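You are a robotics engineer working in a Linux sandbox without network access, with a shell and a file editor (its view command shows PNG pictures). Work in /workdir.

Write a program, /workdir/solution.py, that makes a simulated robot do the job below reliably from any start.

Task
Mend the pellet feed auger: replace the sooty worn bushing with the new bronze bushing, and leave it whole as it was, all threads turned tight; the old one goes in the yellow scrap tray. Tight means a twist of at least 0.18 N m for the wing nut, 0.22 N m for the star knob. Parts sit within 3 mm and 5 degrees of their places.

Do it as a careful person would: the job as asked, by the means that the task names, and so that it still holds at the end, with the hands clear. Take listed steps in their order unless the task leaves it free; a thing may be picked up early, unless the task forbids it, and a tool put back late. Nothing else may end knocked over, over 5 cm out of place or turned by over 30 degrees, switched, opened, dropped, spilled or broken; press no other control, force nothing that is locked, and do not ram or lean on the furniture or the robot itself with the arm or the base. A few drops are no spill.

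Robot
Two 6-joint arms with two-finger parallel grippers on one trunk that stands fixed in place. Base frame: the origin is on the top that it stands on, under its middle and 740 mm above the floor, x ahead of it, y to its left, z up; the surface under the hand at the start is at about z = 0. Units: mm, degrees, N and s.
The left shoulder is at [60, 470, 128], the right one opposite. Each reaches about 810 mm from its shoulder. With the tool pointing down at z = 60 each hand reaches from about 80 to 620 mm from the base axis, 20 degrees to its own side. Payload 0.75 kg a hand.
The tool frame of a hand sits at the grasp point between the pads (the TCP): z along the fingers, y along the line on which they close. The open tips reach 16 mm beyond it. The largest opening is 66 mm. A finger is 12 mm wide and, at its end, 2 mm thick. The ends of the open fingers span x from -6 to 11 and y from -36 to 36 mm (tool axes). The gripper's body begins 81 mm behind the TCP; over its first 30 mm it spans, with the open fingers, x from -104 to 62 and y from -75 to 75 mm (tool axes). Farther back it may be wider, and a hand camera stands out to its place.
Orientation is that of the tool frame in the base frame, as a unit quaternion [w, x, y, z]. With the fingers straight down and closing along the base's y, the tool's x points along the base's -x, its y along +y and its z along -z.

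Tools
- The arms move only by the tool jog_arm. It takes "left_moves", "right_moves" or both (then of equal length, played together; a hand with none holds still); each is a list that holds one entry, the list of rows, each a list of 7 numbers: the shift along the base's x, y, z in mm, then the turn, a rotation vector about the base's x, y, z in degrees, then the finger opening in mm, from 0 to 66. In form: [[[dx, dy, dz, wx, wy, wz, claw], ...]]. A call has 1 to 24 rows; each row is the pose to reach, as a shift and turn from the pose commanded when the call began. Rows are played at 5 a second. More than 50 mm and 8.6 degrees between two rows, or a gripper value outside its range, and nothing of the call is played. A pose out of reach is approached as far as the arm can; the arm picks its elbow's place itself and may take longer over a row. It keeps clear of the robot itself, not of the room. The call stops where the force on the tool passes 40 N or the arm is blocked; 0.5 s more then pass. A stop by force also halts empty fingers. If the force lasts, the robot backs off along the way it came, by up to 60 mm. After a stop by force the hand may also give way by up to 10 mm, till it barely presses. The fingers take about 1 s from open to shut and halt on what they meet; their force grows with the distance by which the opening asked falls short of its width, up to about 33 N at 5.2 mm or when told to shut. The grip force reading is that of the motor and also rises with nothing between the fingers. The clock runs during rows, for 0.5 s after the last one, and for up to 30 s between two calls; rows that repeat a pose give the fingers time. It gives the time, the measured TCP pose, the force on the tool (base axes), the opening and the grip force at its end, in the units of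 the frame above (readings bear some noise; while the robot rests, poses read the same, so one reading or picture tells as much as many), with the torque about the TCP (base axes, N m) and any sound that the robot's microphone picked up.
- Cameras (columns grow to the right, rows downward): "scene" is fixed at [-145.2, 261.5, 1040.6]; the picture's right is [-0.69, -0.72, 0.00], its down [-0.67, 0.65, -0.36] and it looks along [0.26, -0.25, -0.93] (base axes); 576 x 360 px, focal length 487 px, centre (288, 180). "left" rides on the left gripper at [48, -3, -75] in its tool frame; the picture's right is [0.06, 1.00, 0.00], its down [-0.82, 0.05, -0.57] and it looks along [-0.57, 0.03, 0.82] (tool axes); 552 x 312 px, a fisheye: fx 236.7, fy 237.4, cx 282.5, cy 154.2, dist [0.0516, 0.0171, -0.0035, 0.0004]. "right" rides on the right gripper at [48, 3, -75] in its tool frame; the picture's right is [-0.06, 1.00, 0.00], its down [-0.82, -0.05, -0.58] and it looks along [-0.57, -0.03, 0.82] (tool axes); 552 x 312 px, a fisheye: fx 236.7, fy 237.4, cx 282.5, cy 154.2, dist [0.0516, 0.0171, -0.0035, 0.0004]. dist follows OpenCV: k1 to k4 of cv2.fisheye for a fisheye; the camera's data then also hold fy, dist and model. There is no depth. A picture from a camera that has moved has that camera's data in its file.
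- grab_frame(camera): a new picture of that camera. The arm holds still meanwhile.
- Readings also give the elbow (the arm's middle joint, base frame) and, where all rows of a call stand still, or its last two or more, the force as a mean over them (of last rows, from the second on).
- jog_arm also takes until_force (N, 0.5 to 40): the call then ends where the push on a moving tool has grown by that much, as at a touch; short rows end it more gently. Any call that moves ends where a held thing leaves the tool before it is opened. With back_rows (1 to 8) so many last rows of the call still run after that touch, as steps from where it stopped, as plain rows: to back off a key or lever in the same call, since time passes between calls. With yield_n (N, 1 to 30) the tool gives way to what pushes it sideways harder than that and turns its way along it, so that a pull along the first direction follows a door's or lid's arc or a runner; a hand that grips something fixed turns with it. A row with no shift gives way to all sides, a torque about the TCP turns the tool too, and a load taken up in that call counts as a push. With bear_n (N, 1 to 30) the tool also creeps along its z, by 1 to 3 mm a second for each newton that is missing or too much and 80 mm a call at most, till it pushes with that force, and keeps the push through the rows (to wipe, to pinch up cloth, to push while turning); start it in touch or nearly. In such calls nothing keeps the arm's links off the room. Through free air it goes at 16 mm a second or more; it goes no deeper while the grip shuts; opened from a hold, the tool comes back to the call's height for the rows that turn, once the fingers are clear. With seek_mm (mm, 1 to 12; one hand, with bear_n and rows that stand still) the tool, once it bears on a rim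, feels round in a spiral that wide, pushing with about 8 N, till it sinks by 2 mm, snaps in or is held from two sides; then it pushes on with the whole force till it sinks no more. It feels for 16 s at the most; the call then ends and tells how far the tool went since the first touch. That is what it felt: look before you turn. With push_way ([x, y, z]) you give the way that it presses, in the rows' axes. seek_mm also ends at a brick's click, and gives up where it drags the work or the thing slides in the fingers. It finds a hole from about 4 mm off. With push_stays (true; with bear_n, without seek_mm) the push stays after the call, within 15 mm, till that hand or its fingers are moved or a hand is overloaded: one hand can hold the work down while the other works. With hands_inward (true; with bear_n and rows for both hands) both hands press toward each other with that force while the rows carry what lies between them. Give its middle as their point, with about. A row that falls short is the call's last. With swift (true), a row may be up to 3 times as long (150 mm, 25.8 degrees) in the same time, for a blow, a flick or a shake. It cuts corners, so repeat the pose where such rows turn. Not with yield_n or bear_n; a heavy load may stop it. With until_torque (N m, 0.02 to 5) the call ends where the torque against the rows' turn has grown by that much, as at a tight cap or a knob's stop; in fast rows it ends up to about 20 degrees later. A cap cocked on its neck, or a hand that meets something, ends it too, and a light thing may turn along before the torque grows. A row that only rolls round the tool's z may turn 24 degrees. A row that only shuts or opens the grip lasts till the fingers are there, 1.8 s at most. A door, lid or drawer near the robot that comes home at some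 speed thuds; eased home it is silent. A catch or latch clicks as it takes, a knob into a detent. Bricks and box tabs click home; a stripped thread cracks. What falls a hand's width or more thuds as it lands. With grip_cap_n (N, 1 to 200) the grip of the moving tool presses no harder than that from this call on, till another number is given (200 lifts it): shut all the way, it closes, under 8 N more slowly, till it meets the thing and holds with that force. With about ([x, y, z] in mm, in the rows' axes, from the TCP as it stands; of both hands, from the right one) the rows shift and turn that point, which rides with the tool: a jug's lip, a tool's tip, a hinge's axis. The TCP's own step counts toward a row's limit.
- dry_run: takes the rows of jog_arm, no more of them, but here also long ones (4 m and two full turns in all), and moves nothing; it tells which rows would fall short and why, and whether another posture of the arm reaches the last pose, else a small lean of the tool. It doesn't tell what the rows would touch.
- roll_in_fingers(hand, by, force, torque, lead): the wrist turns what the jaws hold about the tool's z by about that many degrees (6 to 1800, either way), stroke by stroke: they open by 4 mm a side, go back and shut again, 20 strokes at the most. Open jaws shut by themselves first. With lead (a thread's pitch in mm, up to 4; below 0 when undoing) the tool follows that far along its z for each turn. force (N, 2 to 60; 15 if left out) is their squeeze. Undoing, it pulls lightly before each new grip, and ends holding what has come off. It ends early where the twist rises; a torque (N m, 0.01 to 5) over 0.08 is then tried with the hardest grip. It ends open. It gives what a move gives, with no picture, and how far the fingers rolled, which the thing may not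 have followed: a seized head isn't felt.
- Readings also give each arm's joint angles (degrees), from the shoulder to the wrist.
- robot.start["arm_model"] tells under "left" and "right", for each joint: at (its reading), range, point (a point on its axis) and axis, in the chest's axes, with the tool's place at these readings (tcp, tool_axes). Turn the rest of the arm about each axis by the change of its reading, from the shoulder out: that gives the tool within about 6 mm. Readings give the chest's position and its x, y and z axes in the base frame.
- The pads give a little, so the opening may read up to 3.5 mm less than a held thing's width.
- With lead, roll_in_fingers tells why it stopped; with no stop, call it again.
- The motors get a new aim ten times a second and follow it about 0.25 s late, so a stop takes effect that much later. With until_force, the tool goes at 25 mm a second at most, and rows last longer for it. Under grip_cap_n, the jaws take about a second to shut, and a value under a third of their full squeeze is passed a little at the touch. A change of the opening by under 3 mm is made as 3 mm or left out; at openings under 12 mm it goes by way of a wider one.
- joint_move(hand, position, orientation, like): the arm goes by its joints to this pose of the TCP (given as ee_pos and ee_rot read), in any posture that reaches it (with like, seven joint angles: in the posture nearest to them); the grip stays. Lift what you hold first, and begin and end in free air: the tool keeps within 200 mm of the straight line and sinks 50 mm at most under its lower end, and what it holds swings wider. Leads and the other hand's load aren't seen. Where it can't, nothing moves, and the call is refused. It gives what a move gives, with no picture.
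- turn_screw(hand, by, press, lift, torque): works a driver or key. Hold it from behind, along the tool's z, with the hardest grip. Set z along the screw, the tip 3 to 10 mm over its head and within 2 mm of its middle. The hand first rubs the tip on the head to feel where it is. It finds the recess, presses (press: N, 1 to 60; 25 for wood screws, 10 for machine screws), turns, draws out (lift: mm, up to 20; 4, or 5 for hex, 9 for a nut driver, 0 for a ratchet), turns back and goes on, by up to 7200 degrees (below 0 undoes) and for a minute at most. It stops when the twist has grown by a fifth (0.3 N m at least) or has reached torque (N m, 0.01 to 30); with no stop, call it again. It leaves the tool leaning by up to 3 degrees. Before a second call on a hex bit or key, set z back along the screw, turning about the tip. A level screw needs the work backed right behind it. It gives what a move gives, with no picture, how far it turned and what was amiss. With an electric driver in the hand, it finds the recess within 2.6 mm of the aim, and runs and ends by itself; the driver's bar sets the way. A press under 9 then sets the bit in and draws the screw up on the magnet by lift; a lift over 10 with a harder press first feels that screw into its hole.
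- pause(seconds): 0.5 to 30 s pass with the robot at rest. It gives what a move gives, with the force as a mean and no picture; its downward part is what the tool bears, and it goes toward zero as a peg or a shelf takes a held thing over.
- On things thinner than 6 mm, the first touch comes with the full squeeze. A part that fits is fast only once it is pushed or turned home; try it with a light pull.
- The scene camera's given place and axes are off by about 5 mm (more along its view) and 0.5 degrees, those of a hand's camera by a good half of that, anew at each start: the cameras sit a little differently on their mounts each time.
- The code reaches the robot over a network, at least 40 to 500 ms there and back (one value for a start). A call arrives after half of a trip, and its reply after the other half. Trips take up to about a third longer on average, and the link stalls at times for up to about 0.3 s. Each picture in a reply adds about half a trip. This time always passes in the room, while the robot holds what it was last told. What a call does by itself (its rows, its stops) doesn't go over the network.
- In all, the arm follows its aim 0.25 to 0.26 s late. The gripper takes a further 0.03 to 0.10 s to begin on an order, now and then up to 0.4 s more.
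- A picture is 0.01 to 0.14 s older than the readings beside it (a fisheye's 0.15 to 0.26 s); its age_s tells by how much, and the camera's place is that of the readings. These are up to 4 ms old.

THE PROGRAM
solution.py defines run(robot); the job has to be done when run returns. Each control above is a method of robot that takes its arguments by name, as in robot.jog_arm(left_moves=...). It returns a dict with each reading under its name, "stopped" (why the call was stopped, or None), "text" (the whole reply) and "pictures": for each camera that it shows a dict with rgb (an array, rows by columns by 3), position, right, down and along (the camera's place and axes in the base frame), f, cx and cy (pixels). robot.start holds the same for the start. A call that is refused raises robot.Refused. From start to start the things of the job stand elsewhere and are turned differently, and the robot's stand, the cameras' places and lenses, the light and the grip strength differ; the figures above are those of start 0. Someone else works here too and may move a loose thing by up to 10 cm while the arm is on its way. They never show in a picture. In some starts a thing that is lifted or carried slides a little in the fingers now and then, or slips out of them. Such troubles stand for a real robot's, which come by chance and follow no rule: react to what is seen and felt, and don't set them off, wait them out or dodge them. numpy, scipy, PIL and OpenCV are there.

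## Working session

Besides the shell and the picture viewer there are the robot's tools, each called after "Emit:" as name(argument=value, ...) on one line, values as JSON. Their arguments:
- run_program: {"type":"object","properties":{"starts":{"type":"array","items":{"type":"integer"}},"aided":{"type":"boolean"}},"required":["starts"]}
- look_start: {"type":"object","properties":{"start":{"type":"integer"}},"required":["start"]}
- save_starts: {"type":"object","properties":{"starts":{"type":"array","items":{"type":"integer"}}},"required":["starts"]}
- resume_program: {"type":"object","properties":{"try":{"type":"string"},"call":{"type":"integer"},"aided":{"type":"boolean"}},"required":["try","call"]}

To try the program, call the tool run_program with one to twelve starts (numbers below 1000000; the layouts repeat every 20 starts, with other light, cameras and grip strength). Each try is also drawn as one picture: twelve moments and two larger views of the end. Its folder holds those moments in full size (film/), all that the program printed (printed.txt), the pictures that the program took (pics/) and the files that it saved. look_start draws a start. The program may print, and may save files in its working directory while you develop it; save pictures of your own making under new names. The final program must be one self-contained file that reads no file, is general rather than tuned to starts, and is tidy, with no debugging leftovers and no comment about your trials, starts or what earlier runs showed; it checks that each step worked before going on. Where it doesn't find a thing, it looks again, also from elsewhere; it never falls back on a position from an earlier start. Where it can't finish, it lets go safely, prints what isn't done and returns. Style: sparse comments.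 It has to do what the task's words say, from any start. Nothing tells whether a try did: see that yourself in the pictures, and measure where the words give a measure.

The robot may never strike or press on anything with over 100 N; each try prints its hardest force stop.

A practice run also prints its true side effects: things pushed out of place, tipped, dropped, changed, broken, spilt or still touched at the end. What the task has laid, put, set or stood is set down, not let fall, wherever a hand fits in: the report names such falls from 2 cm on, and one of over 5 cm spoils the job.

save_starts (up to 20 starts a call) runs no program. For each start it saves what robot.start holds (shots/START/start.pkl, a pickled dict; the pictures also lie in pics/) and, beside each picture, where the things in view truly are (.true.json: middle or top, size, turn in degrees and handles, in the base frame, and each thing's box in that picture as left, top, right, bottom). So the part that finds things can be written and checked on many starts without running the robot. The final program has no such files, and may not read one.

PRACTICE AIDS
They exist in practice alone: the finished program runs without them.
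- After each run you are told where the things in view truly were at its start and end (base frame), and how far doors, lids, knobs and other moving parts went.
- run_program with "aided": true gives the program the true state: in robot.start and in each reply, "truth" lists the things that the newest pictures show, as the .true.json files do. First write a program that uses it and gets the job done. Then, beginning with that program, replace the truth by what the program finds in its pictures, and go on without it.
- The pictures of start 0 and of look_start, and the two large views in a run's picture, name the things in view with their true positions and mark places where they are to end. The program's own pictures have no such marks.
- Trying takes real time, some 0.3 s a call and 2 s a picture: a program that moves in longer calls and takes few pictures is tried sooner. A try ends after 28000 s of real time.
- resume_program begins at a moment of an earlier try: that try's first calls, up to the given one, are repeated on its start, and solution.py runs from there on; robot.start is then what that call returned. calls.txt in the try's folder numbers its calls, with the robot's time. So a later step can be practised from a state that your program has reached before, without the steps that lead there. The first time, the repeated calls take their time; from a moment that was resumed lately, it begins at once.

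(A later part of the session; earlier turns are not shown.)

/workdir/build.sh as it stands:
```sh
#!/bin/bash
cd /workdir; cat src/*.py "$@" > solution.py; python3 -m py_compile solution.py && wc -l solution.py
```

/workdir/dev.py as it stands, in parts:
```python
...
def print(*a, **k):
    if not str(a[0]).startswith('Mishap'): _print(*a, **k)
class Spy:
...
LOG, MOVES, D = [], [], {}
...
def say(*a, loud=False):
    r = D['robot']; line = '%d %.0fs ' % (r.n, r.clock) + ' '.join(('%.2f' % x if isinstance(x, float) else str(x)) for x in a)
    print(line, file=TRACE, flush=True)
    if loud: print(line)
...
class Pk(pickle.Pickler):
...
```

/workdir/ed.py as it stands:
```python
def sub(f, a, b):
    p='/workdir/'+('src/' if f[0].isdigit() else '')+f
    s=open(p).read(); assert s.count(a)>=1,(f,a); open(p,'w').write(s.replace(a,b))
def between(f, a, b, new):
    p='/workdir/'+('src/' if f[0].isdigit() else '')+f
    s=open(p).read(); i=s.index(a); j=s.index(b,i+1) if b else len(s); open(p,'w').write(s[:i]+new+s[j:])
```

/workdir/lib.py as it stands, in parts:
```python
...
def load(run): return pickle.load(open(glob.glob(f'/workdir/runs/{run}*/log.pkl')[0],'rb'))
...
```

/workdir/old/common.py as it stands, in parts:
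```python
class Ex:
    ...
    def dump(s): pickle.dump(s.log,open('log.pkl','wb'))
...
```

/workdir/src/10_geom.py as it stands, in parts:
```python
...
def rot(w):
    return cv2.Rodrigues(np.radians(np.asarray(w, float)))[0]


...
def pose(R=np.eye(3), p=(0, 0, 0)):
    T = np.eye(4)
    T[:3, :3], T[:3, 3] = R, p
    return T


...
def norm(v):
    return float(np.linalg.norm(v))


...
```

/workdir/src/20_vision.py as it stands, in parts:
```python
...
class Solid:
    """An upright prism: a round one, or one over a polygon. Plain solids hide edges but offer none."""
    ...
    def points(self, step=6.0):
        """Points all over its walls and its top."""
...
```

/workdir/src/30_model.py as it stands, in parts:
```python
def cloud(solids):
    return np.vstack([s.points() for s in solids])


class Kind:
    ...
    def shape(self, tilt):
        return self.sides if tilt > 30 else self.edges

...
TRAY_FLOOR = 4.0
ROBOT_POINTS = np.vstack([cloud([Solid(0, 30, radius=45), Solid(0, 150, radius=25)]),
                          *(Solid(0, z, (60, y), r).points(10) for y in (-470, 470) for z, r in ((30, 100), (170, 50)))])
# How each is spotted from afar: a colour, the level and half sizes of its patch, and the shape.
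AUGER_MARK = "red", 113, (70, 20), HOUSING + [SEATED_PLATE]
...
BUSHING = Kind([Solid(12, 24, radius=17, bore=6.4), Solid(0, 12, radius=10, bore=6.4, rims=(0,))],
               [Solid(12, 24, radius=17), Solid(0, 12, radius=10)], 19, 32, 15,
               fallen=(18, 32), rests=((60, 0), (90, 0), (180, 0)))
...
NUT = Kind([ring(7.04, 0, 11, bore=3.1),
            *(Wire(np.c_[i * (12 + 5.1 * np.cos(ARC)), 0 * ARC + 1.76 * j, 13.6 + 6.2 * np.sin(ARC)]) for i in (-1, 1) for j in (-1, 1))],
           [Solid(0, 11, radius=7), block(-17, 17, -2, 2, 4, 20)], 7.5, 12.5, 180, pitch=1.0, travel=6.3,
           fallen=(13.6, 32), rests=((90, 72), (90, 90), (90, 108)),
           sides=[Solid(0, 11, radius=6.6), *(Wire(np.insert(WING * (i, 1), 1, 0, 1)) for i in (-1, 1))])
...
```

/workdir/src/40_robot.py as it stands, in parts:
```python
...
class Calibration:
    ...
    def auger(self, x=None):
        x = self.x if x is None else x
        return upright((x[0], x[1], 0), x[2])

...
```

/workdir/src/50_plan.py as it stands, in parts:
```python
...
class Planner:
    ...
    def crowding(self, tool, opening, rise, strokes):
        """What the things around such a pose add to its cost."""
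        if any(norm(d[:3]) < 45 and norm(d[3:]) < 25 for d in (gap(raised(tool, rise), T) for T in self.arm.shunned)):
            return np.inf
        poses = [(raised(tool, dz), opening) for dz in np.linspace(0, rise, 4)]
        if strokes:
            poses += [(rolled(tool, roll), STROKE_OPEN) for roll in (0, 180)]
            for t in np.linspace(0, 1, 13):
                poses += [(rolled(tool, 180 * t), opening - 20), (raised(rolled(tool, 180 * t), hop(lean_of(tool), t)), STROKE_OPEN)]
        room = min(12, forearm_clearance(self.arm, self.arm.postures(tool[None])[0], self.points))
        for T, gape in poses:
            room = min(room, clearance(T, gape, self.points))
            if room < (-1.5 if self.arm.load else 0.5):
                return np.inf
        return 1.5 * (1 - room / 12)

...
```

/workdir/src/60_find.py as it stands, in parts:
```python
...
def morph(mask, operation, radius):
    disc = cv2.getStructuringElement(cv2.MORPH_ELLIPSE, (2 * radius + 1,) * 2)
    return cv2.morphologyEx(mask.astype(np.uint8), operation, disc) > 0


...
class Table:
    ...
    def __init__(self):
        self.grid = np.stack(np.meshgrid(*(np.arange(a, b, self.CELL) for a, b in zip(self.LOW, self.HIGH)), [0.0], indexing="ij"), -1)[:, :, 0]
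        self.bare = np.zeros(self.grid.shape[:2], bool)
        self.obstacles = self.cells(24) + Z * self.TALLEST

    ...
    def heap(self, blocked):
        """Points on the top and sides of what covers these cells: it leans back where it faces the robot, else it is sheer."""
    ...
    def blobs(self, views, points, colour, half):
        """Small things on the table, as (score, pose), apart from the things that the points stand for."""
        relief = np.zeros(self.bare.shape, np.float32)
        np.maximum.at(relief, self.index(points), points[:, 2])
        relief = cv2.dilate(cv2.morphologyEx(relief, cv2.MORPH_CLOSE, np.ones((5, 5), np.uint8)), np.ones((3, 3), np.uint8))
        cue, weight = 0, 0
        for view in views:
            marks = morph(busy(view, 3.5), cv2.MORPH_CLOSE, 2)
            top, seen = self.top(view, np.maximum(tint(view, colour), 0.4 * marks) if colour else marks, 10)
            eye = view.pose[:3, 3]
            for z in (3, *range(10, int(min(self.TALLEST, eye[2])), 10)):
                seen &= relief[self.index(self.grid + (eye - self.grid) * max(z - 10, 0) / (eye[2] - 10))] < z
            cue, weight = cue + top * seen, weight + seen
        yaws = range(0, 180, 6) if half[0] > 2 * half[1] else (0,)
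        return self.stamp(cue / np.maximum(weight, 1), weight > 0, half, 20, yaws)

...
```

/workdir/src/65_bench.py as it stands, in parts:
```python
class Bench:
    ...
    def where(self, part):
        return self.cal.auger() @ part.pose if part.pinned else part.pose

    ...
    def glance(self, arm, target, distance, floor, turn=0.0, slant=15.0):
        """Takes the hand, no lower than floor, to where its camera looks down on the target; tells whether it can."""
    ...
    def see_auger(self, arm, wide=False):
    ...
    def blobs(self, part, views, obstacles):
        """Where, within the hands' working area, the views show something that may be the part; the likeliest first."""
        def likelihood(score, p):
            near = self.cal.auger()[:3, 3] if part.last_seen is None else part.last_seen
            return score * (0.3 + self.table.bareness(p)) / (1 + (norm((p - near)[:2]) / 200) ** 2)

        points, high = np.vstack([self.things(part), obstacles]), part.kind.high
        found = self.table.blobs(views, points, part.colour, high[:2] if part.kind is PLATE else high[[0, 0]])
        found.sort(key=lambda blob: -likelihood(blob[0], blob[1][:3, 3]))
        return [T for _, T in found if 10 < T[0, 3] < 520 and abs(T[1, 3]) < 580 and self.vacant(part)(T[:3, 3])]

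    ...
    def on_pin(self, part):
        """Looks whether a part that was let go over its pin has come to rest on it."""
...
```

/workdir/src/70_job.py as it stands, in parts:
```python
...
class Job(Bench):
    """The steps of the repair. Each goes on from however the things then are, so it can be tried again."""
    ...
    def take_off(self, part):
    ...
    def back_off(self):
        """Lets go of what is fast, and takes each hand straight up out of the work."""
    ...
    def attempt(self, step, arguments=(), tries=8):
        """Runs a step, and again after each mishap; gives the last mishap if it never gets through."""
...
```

```bash
cd /workdir; cp -r src old/src_049; cat > a.py <<'E'
from ed import *
sub('30_model.py','''ROBOT_POINTS = np.vstack([cloud([Solid(0, 30, radius=45), Solid(0, 150, radius=25)]),
                          *(Solid(0, z, (60, y), r).points(10) for y in (-470, 470) for z, r in ((30, 100), (170, 50)))])
''','''# The robot's post and its two bases, and a wall that may stand at either end of the table.
FIXTURES = np.vstack([cloud([Solid(0, 30, radius=45), Solid(0, 150, radius=25)]),
                      *(Solid(0, z, (60, y), r).points(10) for y in (-470, 470) for z, r in ((30, 100), (170, 50))),
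                      list(itertools.product(range(0, 640, 20), (-605, 605), range(15, 500, 30)))])
''')
for f in ('60_find.py','65_bench.py'): sub(f,'ROBOT_POINTS','FIXTURES')
sub('60_find.py','''        self.obstacles = np.vstack([FIXTURES, self.heap(''','''        hull = cv2.convexHull(cv2.findNonZero(self.bare.astype(np.uint8)))
        self.within = morph(cv2.fillConvexPoly(none.astype(np.uint8), hull, 1), cv2.MORPH_ERODE, 7)
        self.obstacles = np.vstack([FIXTURES, self.heap(''')
sub('60_find.py','''        self.bare = np.zeros(self.grid.shape[:2], bool)
''','''        self.bare = self.within = np.zeros(self.grid.shape[:2], bool)
''')
sub('60_find.py','''            eye = view.pose[:3, 3]
''','''            eye, seen = view.pose[:3, 3], seen & self.within
''')
sub('65_bench.py','10 < T[0, 3] < 520 and abs(T[1, 3]) < 580','10 < T[0, 3] < 520')
sub('50_plan.py','        return 1.5 * (1 - room / 12)','        return 1.5 * (1 - room / 12) + max(0, 3 - room) / 2')
E
python3 a.py; grep -n "ROBOT_POINTS" *.py | head; cat plansim.py
```

```text
a.py:2:sub('30_model.py','''ROBOT_POINTS = np.vstack([cloud([Solid(0, 30, radius=45), Solid(0, 150, radius=25)]),
a.py:9:for f in ('60_find.py','65_bench.py'): sub(f,'ROBOT_POINTS','FIXTURES')
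solution.py:501:ROBOT_POINTS = np.vstack([cloud([Solid(0, 30, radius=45), Solid(0, 150, radius=25)]),
solution.py:1128:        rest = ~morph(bare, cv2.MORPH_DILATE, 1) & ~self.covered(np.vstack([known, ROBOT_POINTS]), 24)
solution.py:1131:        self.obstacles = np.vstack([ROBOT_POINTS, self.heap(cv2.dilate(blocked.astype(np.uint8), np.ones((1, 7))) > 0)])
solution.py:1432:        points = np.vstack([self.things(part), ROBOT_POINTS])
solution.py:1491:            for obstacles, count in ((self.table.obstacles, 3), (ROBOT_POINTS, 2 * (len(views) > 1))):
# offline check of the planner on surveyed maps
from t5 import *
import time
def desc(W): return '%.0f/%.0f'%(yaw_of(W),np.degrees(np.arcsin(W[2,0]))*-1)+('c%.0f'%np.degrees(np.arcsin(W[2,1])) if abs(W[2,1])>.02 else '')
ST=dict(detours=0)
_d=Planner.detour
def detour(s,*a): ST['detours']+=1;return _d(s,*a)
Planner.detour=detour
def world(n):
    J=surveyed('03%d_start%d'%(5+(n>89),n))[0];log=[]
    for a in J.arms: a.q=Arm.HOME.copy();a.calibrated=True
    def go(arm,T,op):
        q=arm.reach(T,spare=.4);P=J.planner(arm);legs=P.route(q,op);d=ST.pop('detours');ST['detours']=0
        room=min(P.rooms([arm.q]+sum(legs,[]),op)) if legs else -99
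        if d or room<6: log.append('[D%d r%.0f]'%(d,room))
        arm.q=q
    def pick(arm,part,places):
        h=J.hold(arm,part,places);assert h is not None;W=J.where(part)@h;log.append(arm.name[0]*(arm is not J.arm)+desc(W)+('a%.0f'%carry(h,Z*12)[0] if part is J.plate else ''))
        go(arm,raised(W,J.rise(part)),part.kind.grip(part.pose)[2]);arm.load,arm.grasp=part,inv(h);arm.opening=part.kind.grip(part.pose)[1]
        part.lifted_at,part.pose,part.pinned=part.tilt(),None,False
    def unscrew(arm,part):
        h=J.planner(arm,part).hold(part.kind,J.where(part),35,J.spots(part),True);W=J.where(part)@h;log.append(desc(W));go(arm,raised(W,35),50);arm.load,arm.grasp=part,inv(upright((0,0,0),-yaw_of(h))@h);arm.opening=part.kind.width
        part.pose,part.pinned=None,False
    def set_down(arm,places):
        T=J.planner(arm).place_for_load(places);W=T@inv(arm.grasp);log.append('>%d,%d;'%(*T[:2,3],) if T[2,3]<50 else ';');go(arm,raised(W,places.rise),arm.opening);arm.load.pose=T;arm.load=None;arm.opening=min(66,arm.opening+14)
    def fit(part):
        arm=J.fetch(part,J.seats(part),[J.arm]);set_down(arm,J.seats(part));part.pose=inv(J.cal.auger())@part.pose;part.pinned=True
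    J.pick,J.unscrew,J.set_down,J.fit=pick,unscrew,set_down,fit;J.hover=J.see_tray=lambda *a:None
    return J,log
if __name__=='__main__':
  for n in map(int,sys.argv[1:]):
    J,log=world(n);t0=time.time()
    for what,step,args in J.steps()[1:-1]:
        try: step(*args)
        except Exception as e: log.append('FAIL %s %r'%(what,e));break
    print(n,'%.0fs'%(time.time()-t0),' '.join(log).replace(' >','>').replace(' ;',';'),flush=True)
```

```bash
cd /workdir; python3 - <<'E'
from ed import *
sub('65_bench.py','10 < T[0, 3] < 520','10 < T[0, 3] < 520 and abs(T[1, 3]) < 550')
E
cat > dev_drop.py <<'E'
def run(robot):
    rng = np.random.default_rng(int(abs(robot.start['left_ee_pos'][0] * 1000 + robot.start['right_force'][0] * 10)))
    D['robot'] = R = Spy(robot); job = Job(R); D['plan'] = {}
    def truth(part, near):
        key = part.name.split()[-1] if part.kind is not BUSHING else 'worn'
        c = [t for t in R.fresh if key in t['name'] and 'centre' in t]
        if part.kind is NUT:
            other = [n for n in job.nuts if n is not part][0]
            if other.pose is not None or other.last_seen is not None:
                o = job.where(other)[:3, 3] if other.pose is not None else other.last_seen
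                c = [t for t in c if norm(np.array(t['centre'][:2]) - o[:2]) > 18]
        return c[0] if c else None
    try:
        job.attempt(job.survey)
        A = [t for t in R.truth.values() if 'plate' in t['name']][0]['centre']
        for part in (job.knob, job.gear, *job.nuts[::-1], job.plate, job.old):
            for n in range(3):
                D['plan'] = {D.get('lifts', -1) + 1: int(rng.integers(2, 6) + (part.kind.pitch == 0) * rng.integers(0, 8))} if n < 2 else {}
                try:
                    job.take_off(part); break
                except Trouble as e:
                    if 'slipped' not in str(e): say('MISHAP', e, loud=True); job.back_off(); continue
                job.back_off(); first = len(LOG); t = None
                for turn in (-50, 30, 110):
                    if job.glance(job.arm, job.cal.auger()[:3, 3] + Z * 100, 200, 215, turn):
                        job.see_auger(job.arm); t = truth(part, None) or t
                Pk(open('mis_%d.pkl' % first, 'wb')).dump((job, R.n))
                if t is None:
                    print('  LAND', first, 'unseen'); break
                rel = rot(-Z * job.cal.x[2]) @ (np.array(t['centre']) - (A[0], A[1], 0))
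                pin = norm(rel[:2] - part.seat[:2, 3]) < 4 and t['tilt'] < 15
                print('  LAND', first, 'PIN' * pin, rel.round(), 'tilt', t['tilt'])
                if pin:
                    job.on_pin(part) or print('  PIN NOT SEEN')
                    if part.pinned: continue
                if rel[2] > 60: return
                part.last_seen = np.array(t['centre'], float)
                break
    except Exception as e:
        print(traceback.format_exc()[-500:])
    finally:
        pickle.dump(LOG, open('log.pkl', 'wb'))
E
./build.sh dev.py dev_drop.py; python3 - <<'E'
import pickle,glob
L=pickle.load(open('/workdir/runs/049_start141/log.pkl','rb'))
for t in L[26]['truth']: print(t)
E
```

```text
2160 solution.py
{'name': 'new bronze bushing', 'centre': [286.0, -25.0, 12.0], 'size': [34.0, 34.0, 24.0], 'yaw': 1.0, 'tilt': 0, 'foot_top_z': [0.0, 24.0]}
{'name': 'retainer plate', 'centre': [115.0, -110.0, 111.0], 'size': [140.0, 40.0, 10.0], 'yaw': 90.0, 'tilt': 0, 'foot_top_z': [106.0, 116.0]}
{'name': 'drive gear', 'centre': [244.0, -246.0, 7.0], 'size': [54.0, 54.0, 14.0], 'yaw': 179.0, 'tilt': 0, 'foot_top_z': [0.0, 14.0]}
{'name': 'wing nut', 'centre': [111.0, -157.0, 130.0], 'size': [34.0, 14.0, 19.0], 'yaw': 119.0, 'tilt': 60, 'foot_top_z': [111.0, 150.0]}
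{'name': 'star knob', 'centre': [167.0, -304.0, 15.0], 'size': [34.0, 31.0, 29.0], 'yaw': -31.0, 'tilt': 0, 'foot_top_z': [0.0, 29.0]}
{'name': 'yellow scrap tray inside', 'top': [120.0, 180.0, 4.0], 'size': [120.0, 90.0], 'yaw': 90.0}
{'name': 'leaflet', 'centre': [-210.0, -82.0, 133.0], 'size': [420.0, 193.0, 265.0], 'yaw': 82.0, 'tilt': 0, 'foot_top_z': [0.0, 265.0]}
{'name': 'yellow scrap tray', 'centre': [120.0, 180.0, 13.0], 'size': [130.0, 100.0, 25.0], 'yaw': 90.0, 'tilt': 0, 'foot_top_z': [0.0, 25.0]}
```

Emit:
run_program(starts=[160,161,162,163,164,165,166,168,170,174], aided=true)

```text
start 160: the program ran to its end; ended at 227 s after 139 calls; force stops 0; side effects: none; picture: runs/050_start160/film.png
truly, at the start (base frame, mm): new bronze bushing middle [176.0, 203.0, 12.0], turned 128.0 degrees; retainer plate middle [135.0, 60.0, 111.0], turned -90.0 degrees; drive gear middle [135.0, 60.0, 143.0], turned -90.0 degrees; wing nut middle [135.0, 115.0, 126.0], turned -90.0 degrees; wing nut middle [135.0, 5.0, 126.0], turned -90.0 degrees; star knob middle [135.0, 60.0, 164.0], turned -90.0 degrees; yellow scrap tray inside top [130.0, -230.0, 4.0], turned -90.0 degrees; leaflet middle [380.0, 166.0, 133.0], turned -102.0 degrees; yellow scrap tray middle [130.0, -230.0, 13.0], turned -90.0 degrees
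truly, at the end (base frame, mm): new bronze bushing middle [176.0, 203.0, 12.0], turned 128.0 degrees; retainer plate middle [135.0, 60.0, 111.0], turned -90.0 degrees; drive gear middle [135.0, 60.0, 143.0], turned -90.0 degrees; wing nut middle [135.0, 115.0, 126.0], turned -90.0 degrees; wing nut middle [135.0, 5.0, 126.0], turned -90.0 degrees; star knob middle [21.0, -116.0, 14.0], turned -149.0 degrees; yellow scrap tray inside top [130.0, -230.0, 4.0], turned -90.0 degrees; leaflet middle [380.0, 166.0, 133.0], turned -102.0 degrees; yellow scrap tray middle [130.0, -230.0, 13.0], turned -90.0 degrees
104 179s DROP star knob [140.  57. 184.]
  LAND 13  [-176.  115.   14.] tilt 68
127 212s DROP drive gear [150.  83. 171.]
  LAND 18 PIN [  0.   0. 143.] tilt 0
  PIN NOT SEEN

start 161: the program ran to its end; ended at 286 s after 134 calls; force stops 0; side effects: none; picture: runs/050_start161/film.png
truly, at the start (base frame, mm): new bronze bushing middle [286.0, -25.0, 12.0], turned 1.0 degrees; retainer plate middle [115.0, -110.0, 111.0], turned 90.0 degrees; drive gear middle [115.0, -110.0, 143.0], turned 90.0 degrees; wing nut middle [115.0, -165.0, 126.0], turned 90.0 degrees; wing nut middle [115.0, -55.0, 126.0], turned 90.0 degrees; star knob middle [115.0, -110.0, 164.0], turned 90.0 degrees; yellow scrap tray inside top [120.0, 180.0, 4.0], turned 90.0 degrees
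truly, at the end (base frame, mm): new bronze bushing middle [286.0, -25.0, 12.0], turned 1.0 degrees; retainer plate middle [115.0, -110.0, 111.0], turned 90.0 degrees; drive gear middle [115.0, -109.0, 143.0], turned 90.0 degrees; wing nut middle [115.0, -165.0, 126.0], turned 90.0 degrees; wing nut middle [115.0, -55.0, 126.0], turned 90.0 degrees; star knob middle [156.0, -274.0, 15.0], turned -104.0 degrees; yellow scrap tray inside top [120.0, 180.0, 4.0], turned 90.0 degrees; leaflet middle [-210.0, -82.0, 133.0], turned 82.0 degrees; yellow scrap tray middle [120.0, 180.0, 13.0], turned 90.0 degrees
99 225s DROP star knob [ 109. -117.  188.]
  LAND 14  [-165.  -39.   15.] tilt 180
124 268s DROP drive gear [ 120. -134.  171.]
  LAND 19 PIN [  1.  -0. 143.] tilt 0
  PIN NOT SEEN

start 162: the program ran to its end; ended at 247 s after 131 calls; force stops 0; side effects: none; picture: runs/050_start162/film.png
truly, at the start (base frame, mm): new bronze bushing middle [193.0, -47.0, 12.0], turned 150.0 degrees; retainer plate middle [285.0, 110.0, 111.0], turned -90.0 degrees; drive gear middle [285.0, 110.0, 143.0], turned -90.0 degrees; wing nut middle [285.0, 165.0, 126.0], turned -90.0 degrees; wing nut middle [285.0, 55.0, 126.0], turned -90.0 degrees; star knob middle [285.0, 110.0, 164.0], turned -90.0 degrees; yellow scrap tray inside top [280.0, -180.0, 4.0], turned -90.0 degrees; leaflet middle [576.0, 183.0, 133.0], turned -91.0 degrees; yellow scrap tray middle [280.0, -180.0, 13.0], turned -90.0 degrees
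truly, at the end (base frame, mm): new bronze bushing middle [193.0, -47.0, 12.0], turned 150.0 degrees; retainer plate middle [285.0, 110.0, 111.0], turned -90.0 degrees; drive gear middle [287.0, 128.0, 143.0], turned -6.0 degrees; wing nut middle [285.0, 165.0, 126.0], turned -90.0 degrees; wing nut middle [285.0, 55.0, 126.0], turned -90.0 degrees; star knob middle [38.0, -71.0, 15.0], turned 97.0 degrees; yellow scrap tray inside top [280.0, -180.0, 4.0], turned -90.0 degrees; leaflet middle [576.0, 183.0, 133.0], turned -91.0 degrees; yellow scrap tray middle [280.0, -180.0, 13.0], turned -90.0 degrees
100 198s DROP star knob [288. 125. 203.]
  LAND 14  [-185.  244.   15.] tilt 90
121 232s DROP drive gear [300. 151. 168.]
  LAND 19  [ 18.  -2. 143.] tilt 90

start 163: the program ran to its end; ended at 208 s after 110 calls; force stops 0; side effects: none; picture: runs/050_start163/film.png
truly, at the start (base frame, mm): new bronze bushing middle [182.0, 14.0, 12.0], turned 159.0 degrees; retainer plate middle [285.0, 110.0, 111.0], turned -90.0 degrees; drive gear middle [285.0, 110.0, 143.0], turned -90.0 degrees; wing nut middle [285.0, 165.0, 126.0], turned -90.0 degrees; wing nut middle [285.0, 55.0, 126.0], turned -90.0 degrees; star knob middle [285.0, 110.0, 164.0], turned -90.0 degrees; yellow scrap tray inside top [280.0, -180.0, 4.0], turned -90.0 degrees; leaflet middle [567.0, 60.0, 133.0], turned -80.0 degrees; yellow scrap tray middle [280.0, -180.0, 13.0], turned -90.0 degrees
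truly, at the end (base frame, mm): new bronze bushing middle [124.0, 88.0, 12.0], turned 155.0 degrees; retainer plate middle [285.0, 110.0, 111.0], turned -90.0 degrees; drive gear middle [285.0, 110.0, 143.0], turned -90.0 degrees; wing nut middle [285.0, 165.0, 126.0], turned -90.0 degrees; wing nut middle [285.0, 55.0, 126.0], turned -90.0 degrees; star knob middle [285.0, 110.0, 172.0], turned 82.0 degrees; yellow scrap tray inside top [280.0, -180.0, 4.0], turned -90.0 degrees; leaflet middle [567.0, 60.0, 133.0], turned -80.0 degrees; yellow scrap tray middle [280.0, -180.0, 13.0], turned -90.0 degrees
100 192s DROP star knob [286. 129. 199.]
  LAND 14 PIN [  0.   0. 172.] tilt 0
  PIN NOT SEEN

start 164: the program ran to its end; ended at 349 s after 185 calls; force stops 1, the hardest at 40 N; side effects: none; picture: runs/050_start164/film.png
truly, at the start (base frame, mm): new bronze bushing middle [139.0, 188.0, 12.0], turned 147.0 degrees; retainer plate middle [285.0, 110.0, 111.0], turned -90.0 degrees; drive gear middle [285.0, 110.0, 143.0], turned -90.0 degrees; wing nut middle [285.0, 165.0, 126.0], turned -90.0 degrees; wing nut middle [285.0, 55.0, 126.0], turned -90.0 degrees; star knob middle [285.0, 110.0, 164.0], turned -90.0 degrees; yellow scrap tray inside top [280.0, -180.0, 4.0], turned -90.0 degrees; leaflet middle [468.0, 236.0, 133.0], turned -83.0 degrees; yellow scrap tray middle [280.0, -180.0, 13.0], turned -90.0 degrees
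truly, at the end (base frame, mm): new bronze bushing middle [139.0, 188.0, 12.0], turned 147.0 degrees; retainer plate middle [285.0, 110.0, 111.0], turned -90.0 degrees; drive gear middle [285.0, 110.0, 143.0], turned -91.0 degrees; wing nut middle [285.0, 165.0, 126.0], turned -90.0 degrees; wing nut middle [285.0, 55.0, 126.0], turned -90.0 degrees; star knob middle [279.0, 325.0, 15.0], turned 104.0 degrees; yellow scrap tray inside top [280.0, -180.0, 4.0], turned -90.0 degrees; leaflet middle [468.0, 236.0, 133.0], turned -83.0 degrees; yellow scrap tray middle [280.0, -180.0, 13.0], turned -90.0 degrees
98 206s DROP star knob [287. 111. 186.]
  LAND 13 PIN [  0.   0. 172.] tilt 0
114 229s FOUND pin [286. 111. 157.] T0
124 247s MISHAP the star knob does not turn
173 329s DROP drive gear [278. 118. 171.]
  LAND 25 PIN [  0.   0. 143.] tilt 0
  PIN NOT SEEN

start 165: the program ran to its end; ended at 197 s after 106 calls; force stops 0; side effects: none; picture: runs/050_start165/film.png
truly, at the start (base frame, mm): new bronze bushing middle [117.0, 107.0, 12.0], turned 124.0 degrees; retainer plate middle [285.0, 110.0, 111.0], turned -90.0 degrees; drive gear middle [285.0, 110.0, 143.0], turned -90.0 degrees; wing nut middle [285.0, 165.0, 126.0], turned -90.0 degrees; wing nut middle [285.0, 55.0, 126.0], turned -90.0 degrees; star knob middle [285.0, 110.0, 164.0], turned -90.0 degrees; yellow scrap tray inside top [231.0, -97.0, 4.0], turned 95.0 degrees; leaflet middle [549.0, 212.0, 133.0], turned -79.0 degrees; yellow scrap tray middle [231.0, -97.0, 13.0], turned 95.0 degrees
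truly, at the end (base frame, mm): new bronze bushing middle [117.0, 107.0, 12.0], turned 124.0 degrees; retainer plate middle [285.0, 110.0, 111.0], turned -90.0 degrees; drive gear middle [285.0, 110.0, 143.0], turned -90.0 degrees; wing nut middle [285.0, 165.0, 126.0], turned -90.0 degrees; wing nut middle [285.0, 55.0, 126.0], turned -90.0 degrees; star knob middle [285.0, 110.0, 172.0], turned 99.0 degrees; yellow scrap tray inside top [231.0, -97.0, 4.0], turned 95.0 degrees; leaflet middle [549.0, 212.0, 133.0], turned -79.0 degrees; yellow scrap tray middle [231.0, -97.0, 13.0], turned 95.0 degrees
96 183s DROP star knob [300. 133. 203.]
  LAND 14 PIN [  0.   0. 172.] tilt 0
  PIN NOT SEEN

start 166: the program ran to its end; ended at 230 s after 124 calls; force stops 0; side effects: none; picture: runs/050_start166/film.png
truly, at the start (base frame, mm): new bronze bushing middle [158.0, 25.0, 12.0], turned -103.0 degrees; retainer plate middle [285.0, 110.0, 111.0], turned -90.0 degrees; drive gear middle [285.0, 110.0, 143.0], turned -90.0 degrees; wing nut middle [285.0, 165.0, 126.0], turned -90.0 degrees; wing nut middle [285.0, 55.0, 126.0], turned -90.0 degrees; star knob middle [285.0, 110.0, 164.0], turned -90.0 degrees; yellow scrap tray inside top [280.0, -180.0, 4.0], turned -90.0 degrees; leaflet middle [483.0, 138.0, 133.0], turned -81.0 degrees; yellow scrap tray middle [280.0, -180.0, 13.0], turned -90.0 degrees
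truly, at the end (base frame, mm): new bronze bushing middle [187.0, 68.0, 12.0], turned -107.0 degrees; retainer plate middle [285.0, 110.0, 111.0], turned -90.0 degrees; drive gear middle [285.0, 110.0, 143.0], turned -91.0 degrees; wing nut middle [285.0, 165.0, 126.0], turned -90.0 degrees; wing nut middle [285.0, 55.0, 126.0], turned -90.0 degrees; star knob middle [95.0, 244.0, 15.0], turned 66.0 degrees; yellow scrap tray inside top [280.0, -180.0, 4.0], turned -90.0 degrees; leaflet middle [483.0, 138.0, 133.0], turned -81.0 degrees; yellow scrap tray middle [280.0, -180.0, 13.0], turned -90.0 degrees
93 184s DROP star knob [287. 114. 183.]
  LAND 13  [135. 189.  15.] tilt 180
114 216s DROP drive gear [293. 127. 170.]
  LAND 18 PIN [  0.   0. 143.] tilt 0
  PIN NOT SEEN

start 168: the program ran to its end; ended at 263 s after 153 calls; force stops 1, the hardest at 40 N; side effects: none; picture: runs/050_start168/film.png
truly, at the start (base frame, mm): new bronze bushing middle [297.0, 65.0, 12.0], turned 111.0 degrees; retainer plate middle [185.0, 110.0, 111.0], turned -90.0 degrees; drive gear middle [185.0, 110.0, 143.0], turned -90.0 degrees; wing nut middle [185.0, 165.0, 126.0], turned -90.0 degrees; wing nut middle [185.0, 55.0, 126.0], turned -90.0 degrees; star knob middle [185.0, 110.0, 164.0], turned -90.0 degrees; yellow scrap tray inside top [180.0, -180.0, 4.0], turned -90.0 degrees; leaflet middle [490.0, 181.0, 133.0], turned -92.0 degrees; yellow scrap tray middle [180.0, -180.0, 13.0], turned -90.0 degrees
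truly, at the end (base frame, mm): new bronze bushing middle [297.0, 65.0, 12.0], turned 111.0 degrees; retainer plate middle [185.0, 110.0, 111.0], turned -90.0 degrees; drive gear middle [185.0, 110.0, 143.0], turned -89.0 degrees; wing nut middle [185.0, 165.0, 126.0], turned -90.0 degrees; wing nut middle [185.0, 55.0, 126.0], turned -90.0 degrees; star knob middle [185.0, 110.0, 171.0], turned -52.0 degrees; yellow scrap tray inside top [180.0, -180.0, 4.0], turned -90.0 degrees; leaflet middle [490.0, 181.0, 133.0], turned -92.0 degrees; yellow scrap tray middle [180.0, -180.0, 13.0], turned -90.0 degrees
92 177s DROP star knob [187. 110. 197.]
  LAND 13 PIN [  0.   0. 172.] tilt 0
105 193s FOUND pin [187. 109. 155.] T0
113 207s MISHAP the star knob does not turn
125 223s MISHAP the star knob does not turn
143 249s DROP drive gear [201. 155. 174.]
  LAND 21 PIN [  0.   0. 143.] tilt 0
  PIN NOT SEEN

start 170: the program ran to its end; ended at 492 s after 254 calls; force stops 0; side effects: none; picture: runs/050_start170/film.png
truly, at the start (base frame, mm): new bronze bushing middle [301.0, 160.0, 12.0], turned 121.0 degrees; retainer plate middle [285.0, 10.0, 111.0], turned -90.0 degrees; drive gear middle [285.0, 10.0, 143.0], turned -90.0 degrees; wing nut middle [285.0, 65.0, 126.0], turned -90.0 degrees; wing nut middle [285.0, -45.0, 126.0], turned -90.0 degrees; star knob middle [285.0, 10.0, 164.0], turned -90.0 degrees; yellow scrap tray inside top [144.0, -152.0, 4.0], turned -176.0 degrees; yellow scrap tray middle [144.0, -152.0, 13.0], turned -176.0 degrees; leaflet middle [570.0, -118.0, 133.0], turned -71.0 degrees
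truly, at the end (base frame, mm): new bronze bushing middle [302.0, 159.0, 12.0], turned 123.0 degrees; retainer plate middle [285.0, 10.0, 111.0], turned -90.0 degrees; drive gear middle [331.0, 256.0, 7.0], turned -61.0 degrees; wing nut middle [285.0, 65.0, 126.0], turned -90.0 degrees; wing nut middle [277.0, -29.0, 126.0], turned 68.0 degrees; star knob middle [277.0, 179.0, 14.0], turned -29.0 degrees; yellow scrap tray inside top [144.0, -152.0, 4.0], turned -176.0 degrees; yellow scrap tray middle [144.0, -152.0, 13.0], turned -176.0 degrees; leaflet middle [570.0, -118.0, 133.0], turned -71.0 degrees
102 212s DROP star knob [303.  26. 207.]
  LAND 14  [169.   7.  14.] tilt 63
120 243s DROP drive gear [295.  11. 148.]
  LAND 18 PIN [  0.   0. 143.] tilt 0
133 261s FOUND pin [295.  12. 136.] T0
  LAND 23 PIN [  0.   0. 143.] tilt 0
244 476s DROP second wing nut [290. -22. 209.]
  LAND 33  [-39.   8. 126.] tilt 0

start 174: the program ran to its end; ended at 509 s after 275 calls; force stops 0; side effects: none; picture: runs/050_start174/film.png
truly, at the start (base frame, mm): new bronze bushing middle [129.0, 98.0, 12.0], turned -89.0 degrees; retainer plate middle [235.0, 60.0, 111.0], turned -90.0 degrees; drive gear middle [235.0, 60.0, 143.0], turned -90.0 degrees; wing nut middle [235.0, 115.0, 126.0], turned -90.0 degrees; wing nut middle [235.0, 5.0, 126.0], turned -90.0 degrees; star knob middle [235.0, 60.0, 164.0], turned -90.0 degrees; sooty worn bushing middle [235.0, 60.0, 94.0], turned -90.0 degrees; yellow scrap tray inside top [166.0, -105.0, 4.0], turned -121.0 degrees; leaflet middle [434.0, 33.0, 133.0], turned -106.0 degrees; yellow scrap tray middle [166.0, -105.0, 13.0], turned -121.0 degrees
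truly, at the end (base frame, mm): new bronze bushing middle [129.0, 98.0, 12.0], turned -89.0 degrees; retainer plate middle [235.0, 60.0, 111.0], turned -90.0 degrees; drive gear middle [269.0, 215.0, 7.0], turned -66.0 degrees; wing nut middle [235.0, 115.0, 126.0], turned -90.0 degrees; wing nut middle [249.0, 7.0, 126.0], turned -102.0 degrees; star knob middle [240.0, -230.0, 15.0], turned -103.0 degrees; sooty worn bushing middle [235.0, 60.0, 94.0], turned -90.0 degrees; yellow scrap tray inside top [165.0, -104.0, 4.0], turned -121.0 degrees; leaflet middle [434.0, 33.0, 133.0], turned -106.0 degrees; yellow scrap tray middle [165.0, -104.0, 13.0], turned -121.0 degrees
100 202s DROP star knob [230.  54. 194.]
  LAND 13 PIN [  0.   0. 172.] tilt 0
114 222s FOUND pin [230.  54. 156.] T0
129 248s DROP star knob [229.  54. 187.]
  LAND 18  [-290.   -9.   15.] tilt 90
155 288s DROP drive gear [262. 225. 149.]
  LAND 23  [156. -32.   7.] tilt 0
226 437s DROP second wing nut [229.  -1. 144.]
  LAND 27 PIN [-55.  -1. 132.] tilt 0
241 459s FOUND pin [229.  -1. 122.] T0
265 495s DROP second wing nut [229.  -3. 147.]
  LAND 33  [-53. -15. 126.] tilt 0
```

```bash
cd /workdir; awk '$1>=108 && $1<=150' runs/050_start164/trace.txt | sed 's/  */ /g' | cut -c1-190 | head -48;  awk '$1>=102 && $1<=128' runs/050_start168/trace.txt | sed 's/  */ /g' | cut -c1-190 | head -40
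```

```text
108 222s mv [299.3 134.1 216.5] y52 t20 err [-0.5 0.9 1.4 0.1 -0.1 -0.3] op 65.70 F [ 6.1 -5.7 3.9] tw 0.01
110 223s pic 15 auger True 0.90 323 corr [ 0. -0.1 0.1 -0. -0.1 0. ] at [299.3 134.4 215.9] y52 t20
111 225s mv [299.4 134.1 254.4] y52 t20 err [-0. 0.1 -1.7 0.1 0.1 -0.1] op 65.70 F [-8. 7.1 -5. ] tw -0.02
112 228s mv [290.8 112.1 246.6] y-13 t5 err [-0.4 -0.7 -0.2 -0.1 0.3 0.1] op 65.70 F [-4.8 7.3 -4.3] tw 0.01
114 229s pic 16 auger True 0.80 458 corr [-0.1 -0. -0. -0. -0. 0. ] at [290.9 112. 246.7] y-13 t5
114 229s pic 16 part knob [285.8 111.2 156.5] y81 t0 T0 moved [-0.2 0. -1.5 -0. -0. -9.3] n 5 share 0.87 [([285.0, 110.0, 172.0], 81.0, 0)]
114 229s FOUND pin [286. 111. 157.] T0
115 234s mv [286.2 110.2 224.9] y141 t0 err [ 0.1 -1. 0.8 0. -0.1 0.3] op 49.80 F [ 7.6 -12.1 4.4] tw -0.00
117 236s pic 17 auger True 0.78 329 corr [ 0.2 -0.3 -0.2 0. -0. 0. ] at [286.3 111. 224.3] y141 t0
117 236s pic 17 part knob [285.4 111.7 156.7] y81 t0 T0 moved [-0.7 0.6 0.2 -0. -0. -0. ] n 5 share 0.97 [([285.0, 110.0, 172.0], 81.0, 0)]
118 238s mv [285.8 111. 219.2] y141 t0 err [-0.3 -0.2 0. 0.2 0. -0.1] op 49.80 F [ 6.9 -12.7 4.2] tw 0.02
119 239s mv [286.1 111.3 187.7] y140 t0 err [-0. 0.1 -1.3 -0. -0.1 -0.2] op 49.80 F [ 6.4 -10. 3.7] tw 0.00
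120 240s mv [285.7 111.1 189.2] y141 t0 err [-0.4 -0.1 0.2 -0.2 0.2 0. ] op 49.80 F [-3.8 5.2 -4.2] tw -0.02
121 242s shut star knob 29.40
122 245s ! jog_arm ['stopped in row 9 (left hand): the force on the tool passed its limit at 40 N (the readings are from after the stop); ']
122 245s mv [285. 128.3 189.7] y-89 t4 err [ -1.1 17.1 0.1 2.7 2.8 -43.9] op 18.60 F [-3.2 4.4 0.8] tw -0.02
123 246s mv [285. 128.5 189.7] y-89 t4 err [ 0. 0.2 -5. 0. -0. -0. ] op 18.60 F [ 1.8 -3.2 -9.1] tw -0.04
124 247s mv [285. 128.5 189.6] y-89 t4 err [-0. 0.2 -0.1 -0.2 -0. 0.2] op 18.40 F [ 4. -5.9 8.1] tw 0.01
124 247s MISHAP the star knob does not turn
125 249s mv [285.9 127.7 189.2] y-89 t3 err [ 0.9 -0.8 -0.5 -0.3 -0.3 -0.1] op 32.30 F [ 4.3 -6.3 3.6] tw -0.01
126 250s mv [285.6 127.8 206.6] y-89 t3 err [-0.3 0.2 -2.5 -0.4 -0.1 0.1] op 32.30 F [ 1.1 -0.9 -4.9] tw -0.02
127 251s mv [285.5 127. 222.7] y-89 t3 err [-0.1 -0.8 -4. -0.2 0. -0.2] op 32.30 F [-4.7 6.4 -4.9] tw 0.01
129 254s mv [287.7 111.8 224.9] y-45 t0 err [1.5 0.7 0.1 0.1 0.2 0.1] op 50.40 F [-4.9 10.9 -3.9] tw -0.05
131 256s pic 18 auger True 0.72 314 corr [-0.2 0.1 -0.1 0. 0. 0. ] at [287.5 112.1 225.1] y-45 t0
131 256s pic 18 part knob [286.1 110.8 156.5] y-48 t0 T0 moved [-0.1 -0.3 -0.7 -0. -0. -2.5] n 5 share 0.78 [([285.0, 110.0, 172.0], 72.0, 0)]
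132 258s mv [285.3 111.3 190. ] y-48 t0 err [-0.8 0.2 1. -0.1 -0.1 -0.3] op 50.40 F [ 5.1 -6.8 4.8] tw 0.02
133 259s mv [285.7 111. 189.6] y-48 t0 err [-0.4 -0.1 0.6 -0.2 -0.2 -0.1] op 50.40 F [-1.3 2.7 0.6] tw 0.00
134 261s shut star knob 29.40
135 262s mv [286.1 110.6 188.5] y-47 t1 err [ 0. -0. -4.9 0.4 0.3 0. ] op 29.40 F [ -2.4 3.8 -13.9] tw -0.06
136 263s mv [286.1 110.6 188.5] y-47 t0 err [ 0. -0. 0.1 0.4 0.2 0.2] op 29.40 F [ 4.3 -7.6 3.8] tw -0.00
137 265s mv [285.5 111.5 188.4] y-47 t1 err [-0.6 0.9 -0.1 0.2 0.2 0. ] op 43.30 F [-3.1 4.6 -3.8] tw -0.01
138 266s mv [285.6 111.8 223.2] y-47 t1 err [ 0.1 0.3 -0.2 0.1 -0. 0. ] op 43.30 F [-4.2 5.1 -5.6] tw -0.10
139 271s mv [286. 112.2 225.7] y133 t0 err [-0.2 1. 1. 0.2 0.1 0.1] op 50.40 F [ 0.6 -1.3 -3.4] tw 0.04
141 272s pic 19 auger True 0.89 305 corr [ 0.2 -0.2 -0.3 0. -0. 0. ] at [286.3 112.7 226. ] y133 t0
141 272s pic 19 part knob [285.5 111.7 156.6] y-48 t0 T0 moved [-0.6 0.6 -0.4 -0. -0.1 -0.7] n 5 share 0.95 [([285.0, 110.0, 172.0], 72.0, 0)]
142 275s mv [286.5 111.7 220.5] y-168 t0 err [ 0.4 0.6 0.8 -0. -0.2 -0.2] op 50.40 F [ 5.3 -8.4 2. ] tw 0.01
143 276s mv [285.9 111.6 189.6] y-168 t0 err [-0.2 0.5 0.1 -0. -0.1 0.4] op 50.40 F [ 1.2 -1.2 3.7] tw 0.02
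144 278s shut star knob 29.40
145 280s mv [288.7 108.2 191.4] y-45 t1 err [ 2.6 -2.9 1.5 -0.7 -0.4 -0.1] op 31.50 F [ 1.9 -1.8 -5.2] tw -0.02
146 282s mv [288.8 108.3 196.8] y-45 t1 err [ 0.1 0.1 0.4 -0. 0. 0.3] op 31.50 F [ 0.4 0.6 -4.9] tw -0.01
147 284s mv [288.6 107.7 230.5] y-45 t1 err [-0.3 -0.6 -1.3 0.1 0.1 0.1] op 31.50 F [-5.5 9.3 -6.3] tw 0.03
149 285s pic 20 held knob [ 0.4 0.1 34.1] y-0 t0 T180 moved [ 0.4 0.1 1.6 0.3 0.1 -0. ] n 1 share 0.31 [([284.0, 110.0, 214.0], 149.0, 1)]
149 285s pic 20 held knob [ 0.4 0.1 34.1] y-0 t0 T180 moved [ 4.4 0.1 1.6 0.3 0.1 -0. ] n 6 share 0.31 [([284.0, 110.0, 214.0], 149.0, 1)]
149 285s pic 20 held knob [-3. 0.2 35.1] y-1 t8 T172 moved [ 3.9 0.2 2.8 0.4 -0.1 -1.3] n 24 share 0.43 [([284.0, 110.0, 214.0], 149.0, 1)]
150 290s mv [280.5 318.5 149.2] y-90 t0 err [ 0.2 -1.3 1.3 -0.1 -0.1 0.2] op 31.50 F [ 6.6 -5.5 1.1] tw 0.04
102 189s pic 15 auger True 0.94 309 corr [ 0.1 -0.1 0.2 0. -0. -0. ] at [205.7 127.8 214.6] y39 t20
103 192s mv [211. 101.1 242.9] y-26 t20 err [ 0.1 0.2 -0.2 -0.1 -0.2 -0.1] op 65.90 F [-5.7 11.7 -7.1] tw 0.02
105 193s pic 16 auger True 0.96 342 corr [-0.2 -0.2 -0.1 -0. 0. 0. ] at [211.3 100.8 243.5] y-26 t20
105 193s pic 16 part knob [187.4 109. 154.9] y66 t0 T0 moved [ -0. 0.2 -3.1 -0. -0. -23.6] n 5 share 1.00 [([185.0, 110.0, 172.0], 66.0, 0)]
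105 193s FOUND pin [187. 109. 155.] T0
106 198s mv [187.5 108.3 221.8] y126 t0 err [ 0. -0.6 -0.6 -0.1 0.1 -0.2] op 49.90 F [ 4.6 -11.8 3.8] tw 0.01
108 199s pic 17 auger True 0.95 201 corr [ 0.1 -0.1 -0.1 0. -0. 0. ] at [187.3 108.7 221.9] y126 t0
108 199s pic 17 part knob [186.9 109.7 156.1] y66 t0 T0 moved [-0.5 0.9 1.2 -0. -0. -0. ] n 5 share 0.97 [([185.0, 110.0, 172.0], 66.0, 0)]
109 201s mv [187.6 109.4 219.7] y126 t0 err [ 0.2 0.4 2.3 -0. -0.1 0.3] op 49.90 F [ 2. -2.3 4.1] tw 0.00
110 202s mv [187.3 108.3 186.3] y126 t0 err [-0.2 -0.5 -1.1 0.3 0. 0.1] op 49.90 F [ 0.1 -0.3 5.2] tw 0.02
111 203s mv [186.9 109.2 186.7] y126 t0 err [-0.6 0.3 -0.7 -0.1 -0. -0.2] op 49.90 F [ 4.4 -11.4 3. ] tw -0.04
112 204s shut star knob 29.20
113 207s ! jog_arm ['stopped in row 9 (left hand): the force on the tool passed its limit at 40 N (the readings are from after the stop); ']
113 207s mv [190.7 123.7 187.5] y-103 t3 err [ 3.2 14.9 -0.5 2.9 1.7 -42.3] op 23.00 F [-2.8 6.9 -0.3] tw 0.01
113 207s MISHAP the star knob does not turn
114 208s mv [191.5 123.5 187.3] y-103 t3 err [ 0.8 -0.2 -0.2 -0.2 0. -0.5] op 37.10 F [-1.1 2.7 -0.3] tw 0.00
115 209s mv [191.8 121.7 204.7] y-104 t3 err [ 0.4 -1.8 -2.6 -0.4 -0. -0.4] op 37.10 F [-0.1 -1.6 -5.4] tw 0.01
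116 210s mv [192.8 120. 223.2] y-104 t2 err [ 1. -1.7 -1.6 -0.4 -0.2 -0.2] op 37.10 F [ 0.4 -1.2 -5.6] tw -0.02
118 214s mv [188.4 107.3 225.1] y120 t0 err [ 1. -1.6 2.1 -0.4 -0.1 0.1] op 49.90 F [-2.8 8.6 -3.6] tw 0.02
120 216s pic 18 auger True 0.97 212 corr [ 0. -0.1 -0.1 0. 0. 0. ] at [188.7 106.8 225.5] y120 t0
120 216s pic 18 part knob [187.1 109.8 156.1] y-63 t0 T0 moved [-0.4 0.9 0.6 -0. -0.1 -2.8] n 5 share 0.97 [([185.0, 110.0, 172.0], 57.0, 0)]
121 217s mv [187.5 109.1 217.6] y117 t0 err [ 0.1 0.2 -0.4 -0. 0.1 -0.1] op 49.90 F [ 1.1 -3.8 4.4] tw 0.05
122 218s mv [187.7 108.8 189. ] y117 t0 err [ 0.2 -0. 1. -0. 0.1 0.1] op 49.90 F [ 1.5 -1.8 5.2] tw -0.03
123 219s mv [187.6 108.9 188.7] y117 t0 err [ 0.1 0.1 0.7 -0. 0.1 0.1] op 49.90 F [0.5 0.1 4.3] tw -0.02
124 220s shut star knob 29.20
125 223s ! jog_arm ['stopped in row 8 (left hand): the held thing left the tool; ']
125 223s mv [210.6 120.7 188.1] y-109 t2 err [ 23.1 11.9 -0.5 1.8 -0.8 -48.3] op 0.00 F [ 0.3 -1.7 0.6] tw -0.02
125 223s MISHAP the star knob does not turn
126 224s mv [215. 122.8 188. ] y-108 t2 err [ 4.5 2.1 -0.1 0.1 -0.1 0.7] op 13.70 F [ 2.5 -2.5 1.2] tw -0.01
127 225s mv [213.9 122.5 206.5] y-108 t2 err [-1.1 -0.3 -1.5 0.5 0.3 -0.3] op 14.00 F [ 1. 0.6 -5.7] tw -0.03
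128 226s mv [213.5 123. 224.8] y-109 t2 err [-0.4 0.5 -1.7 0. -0. -0.1] op 14.00 F [ 1.2 -0.8 -5.4] tw 0.02
```

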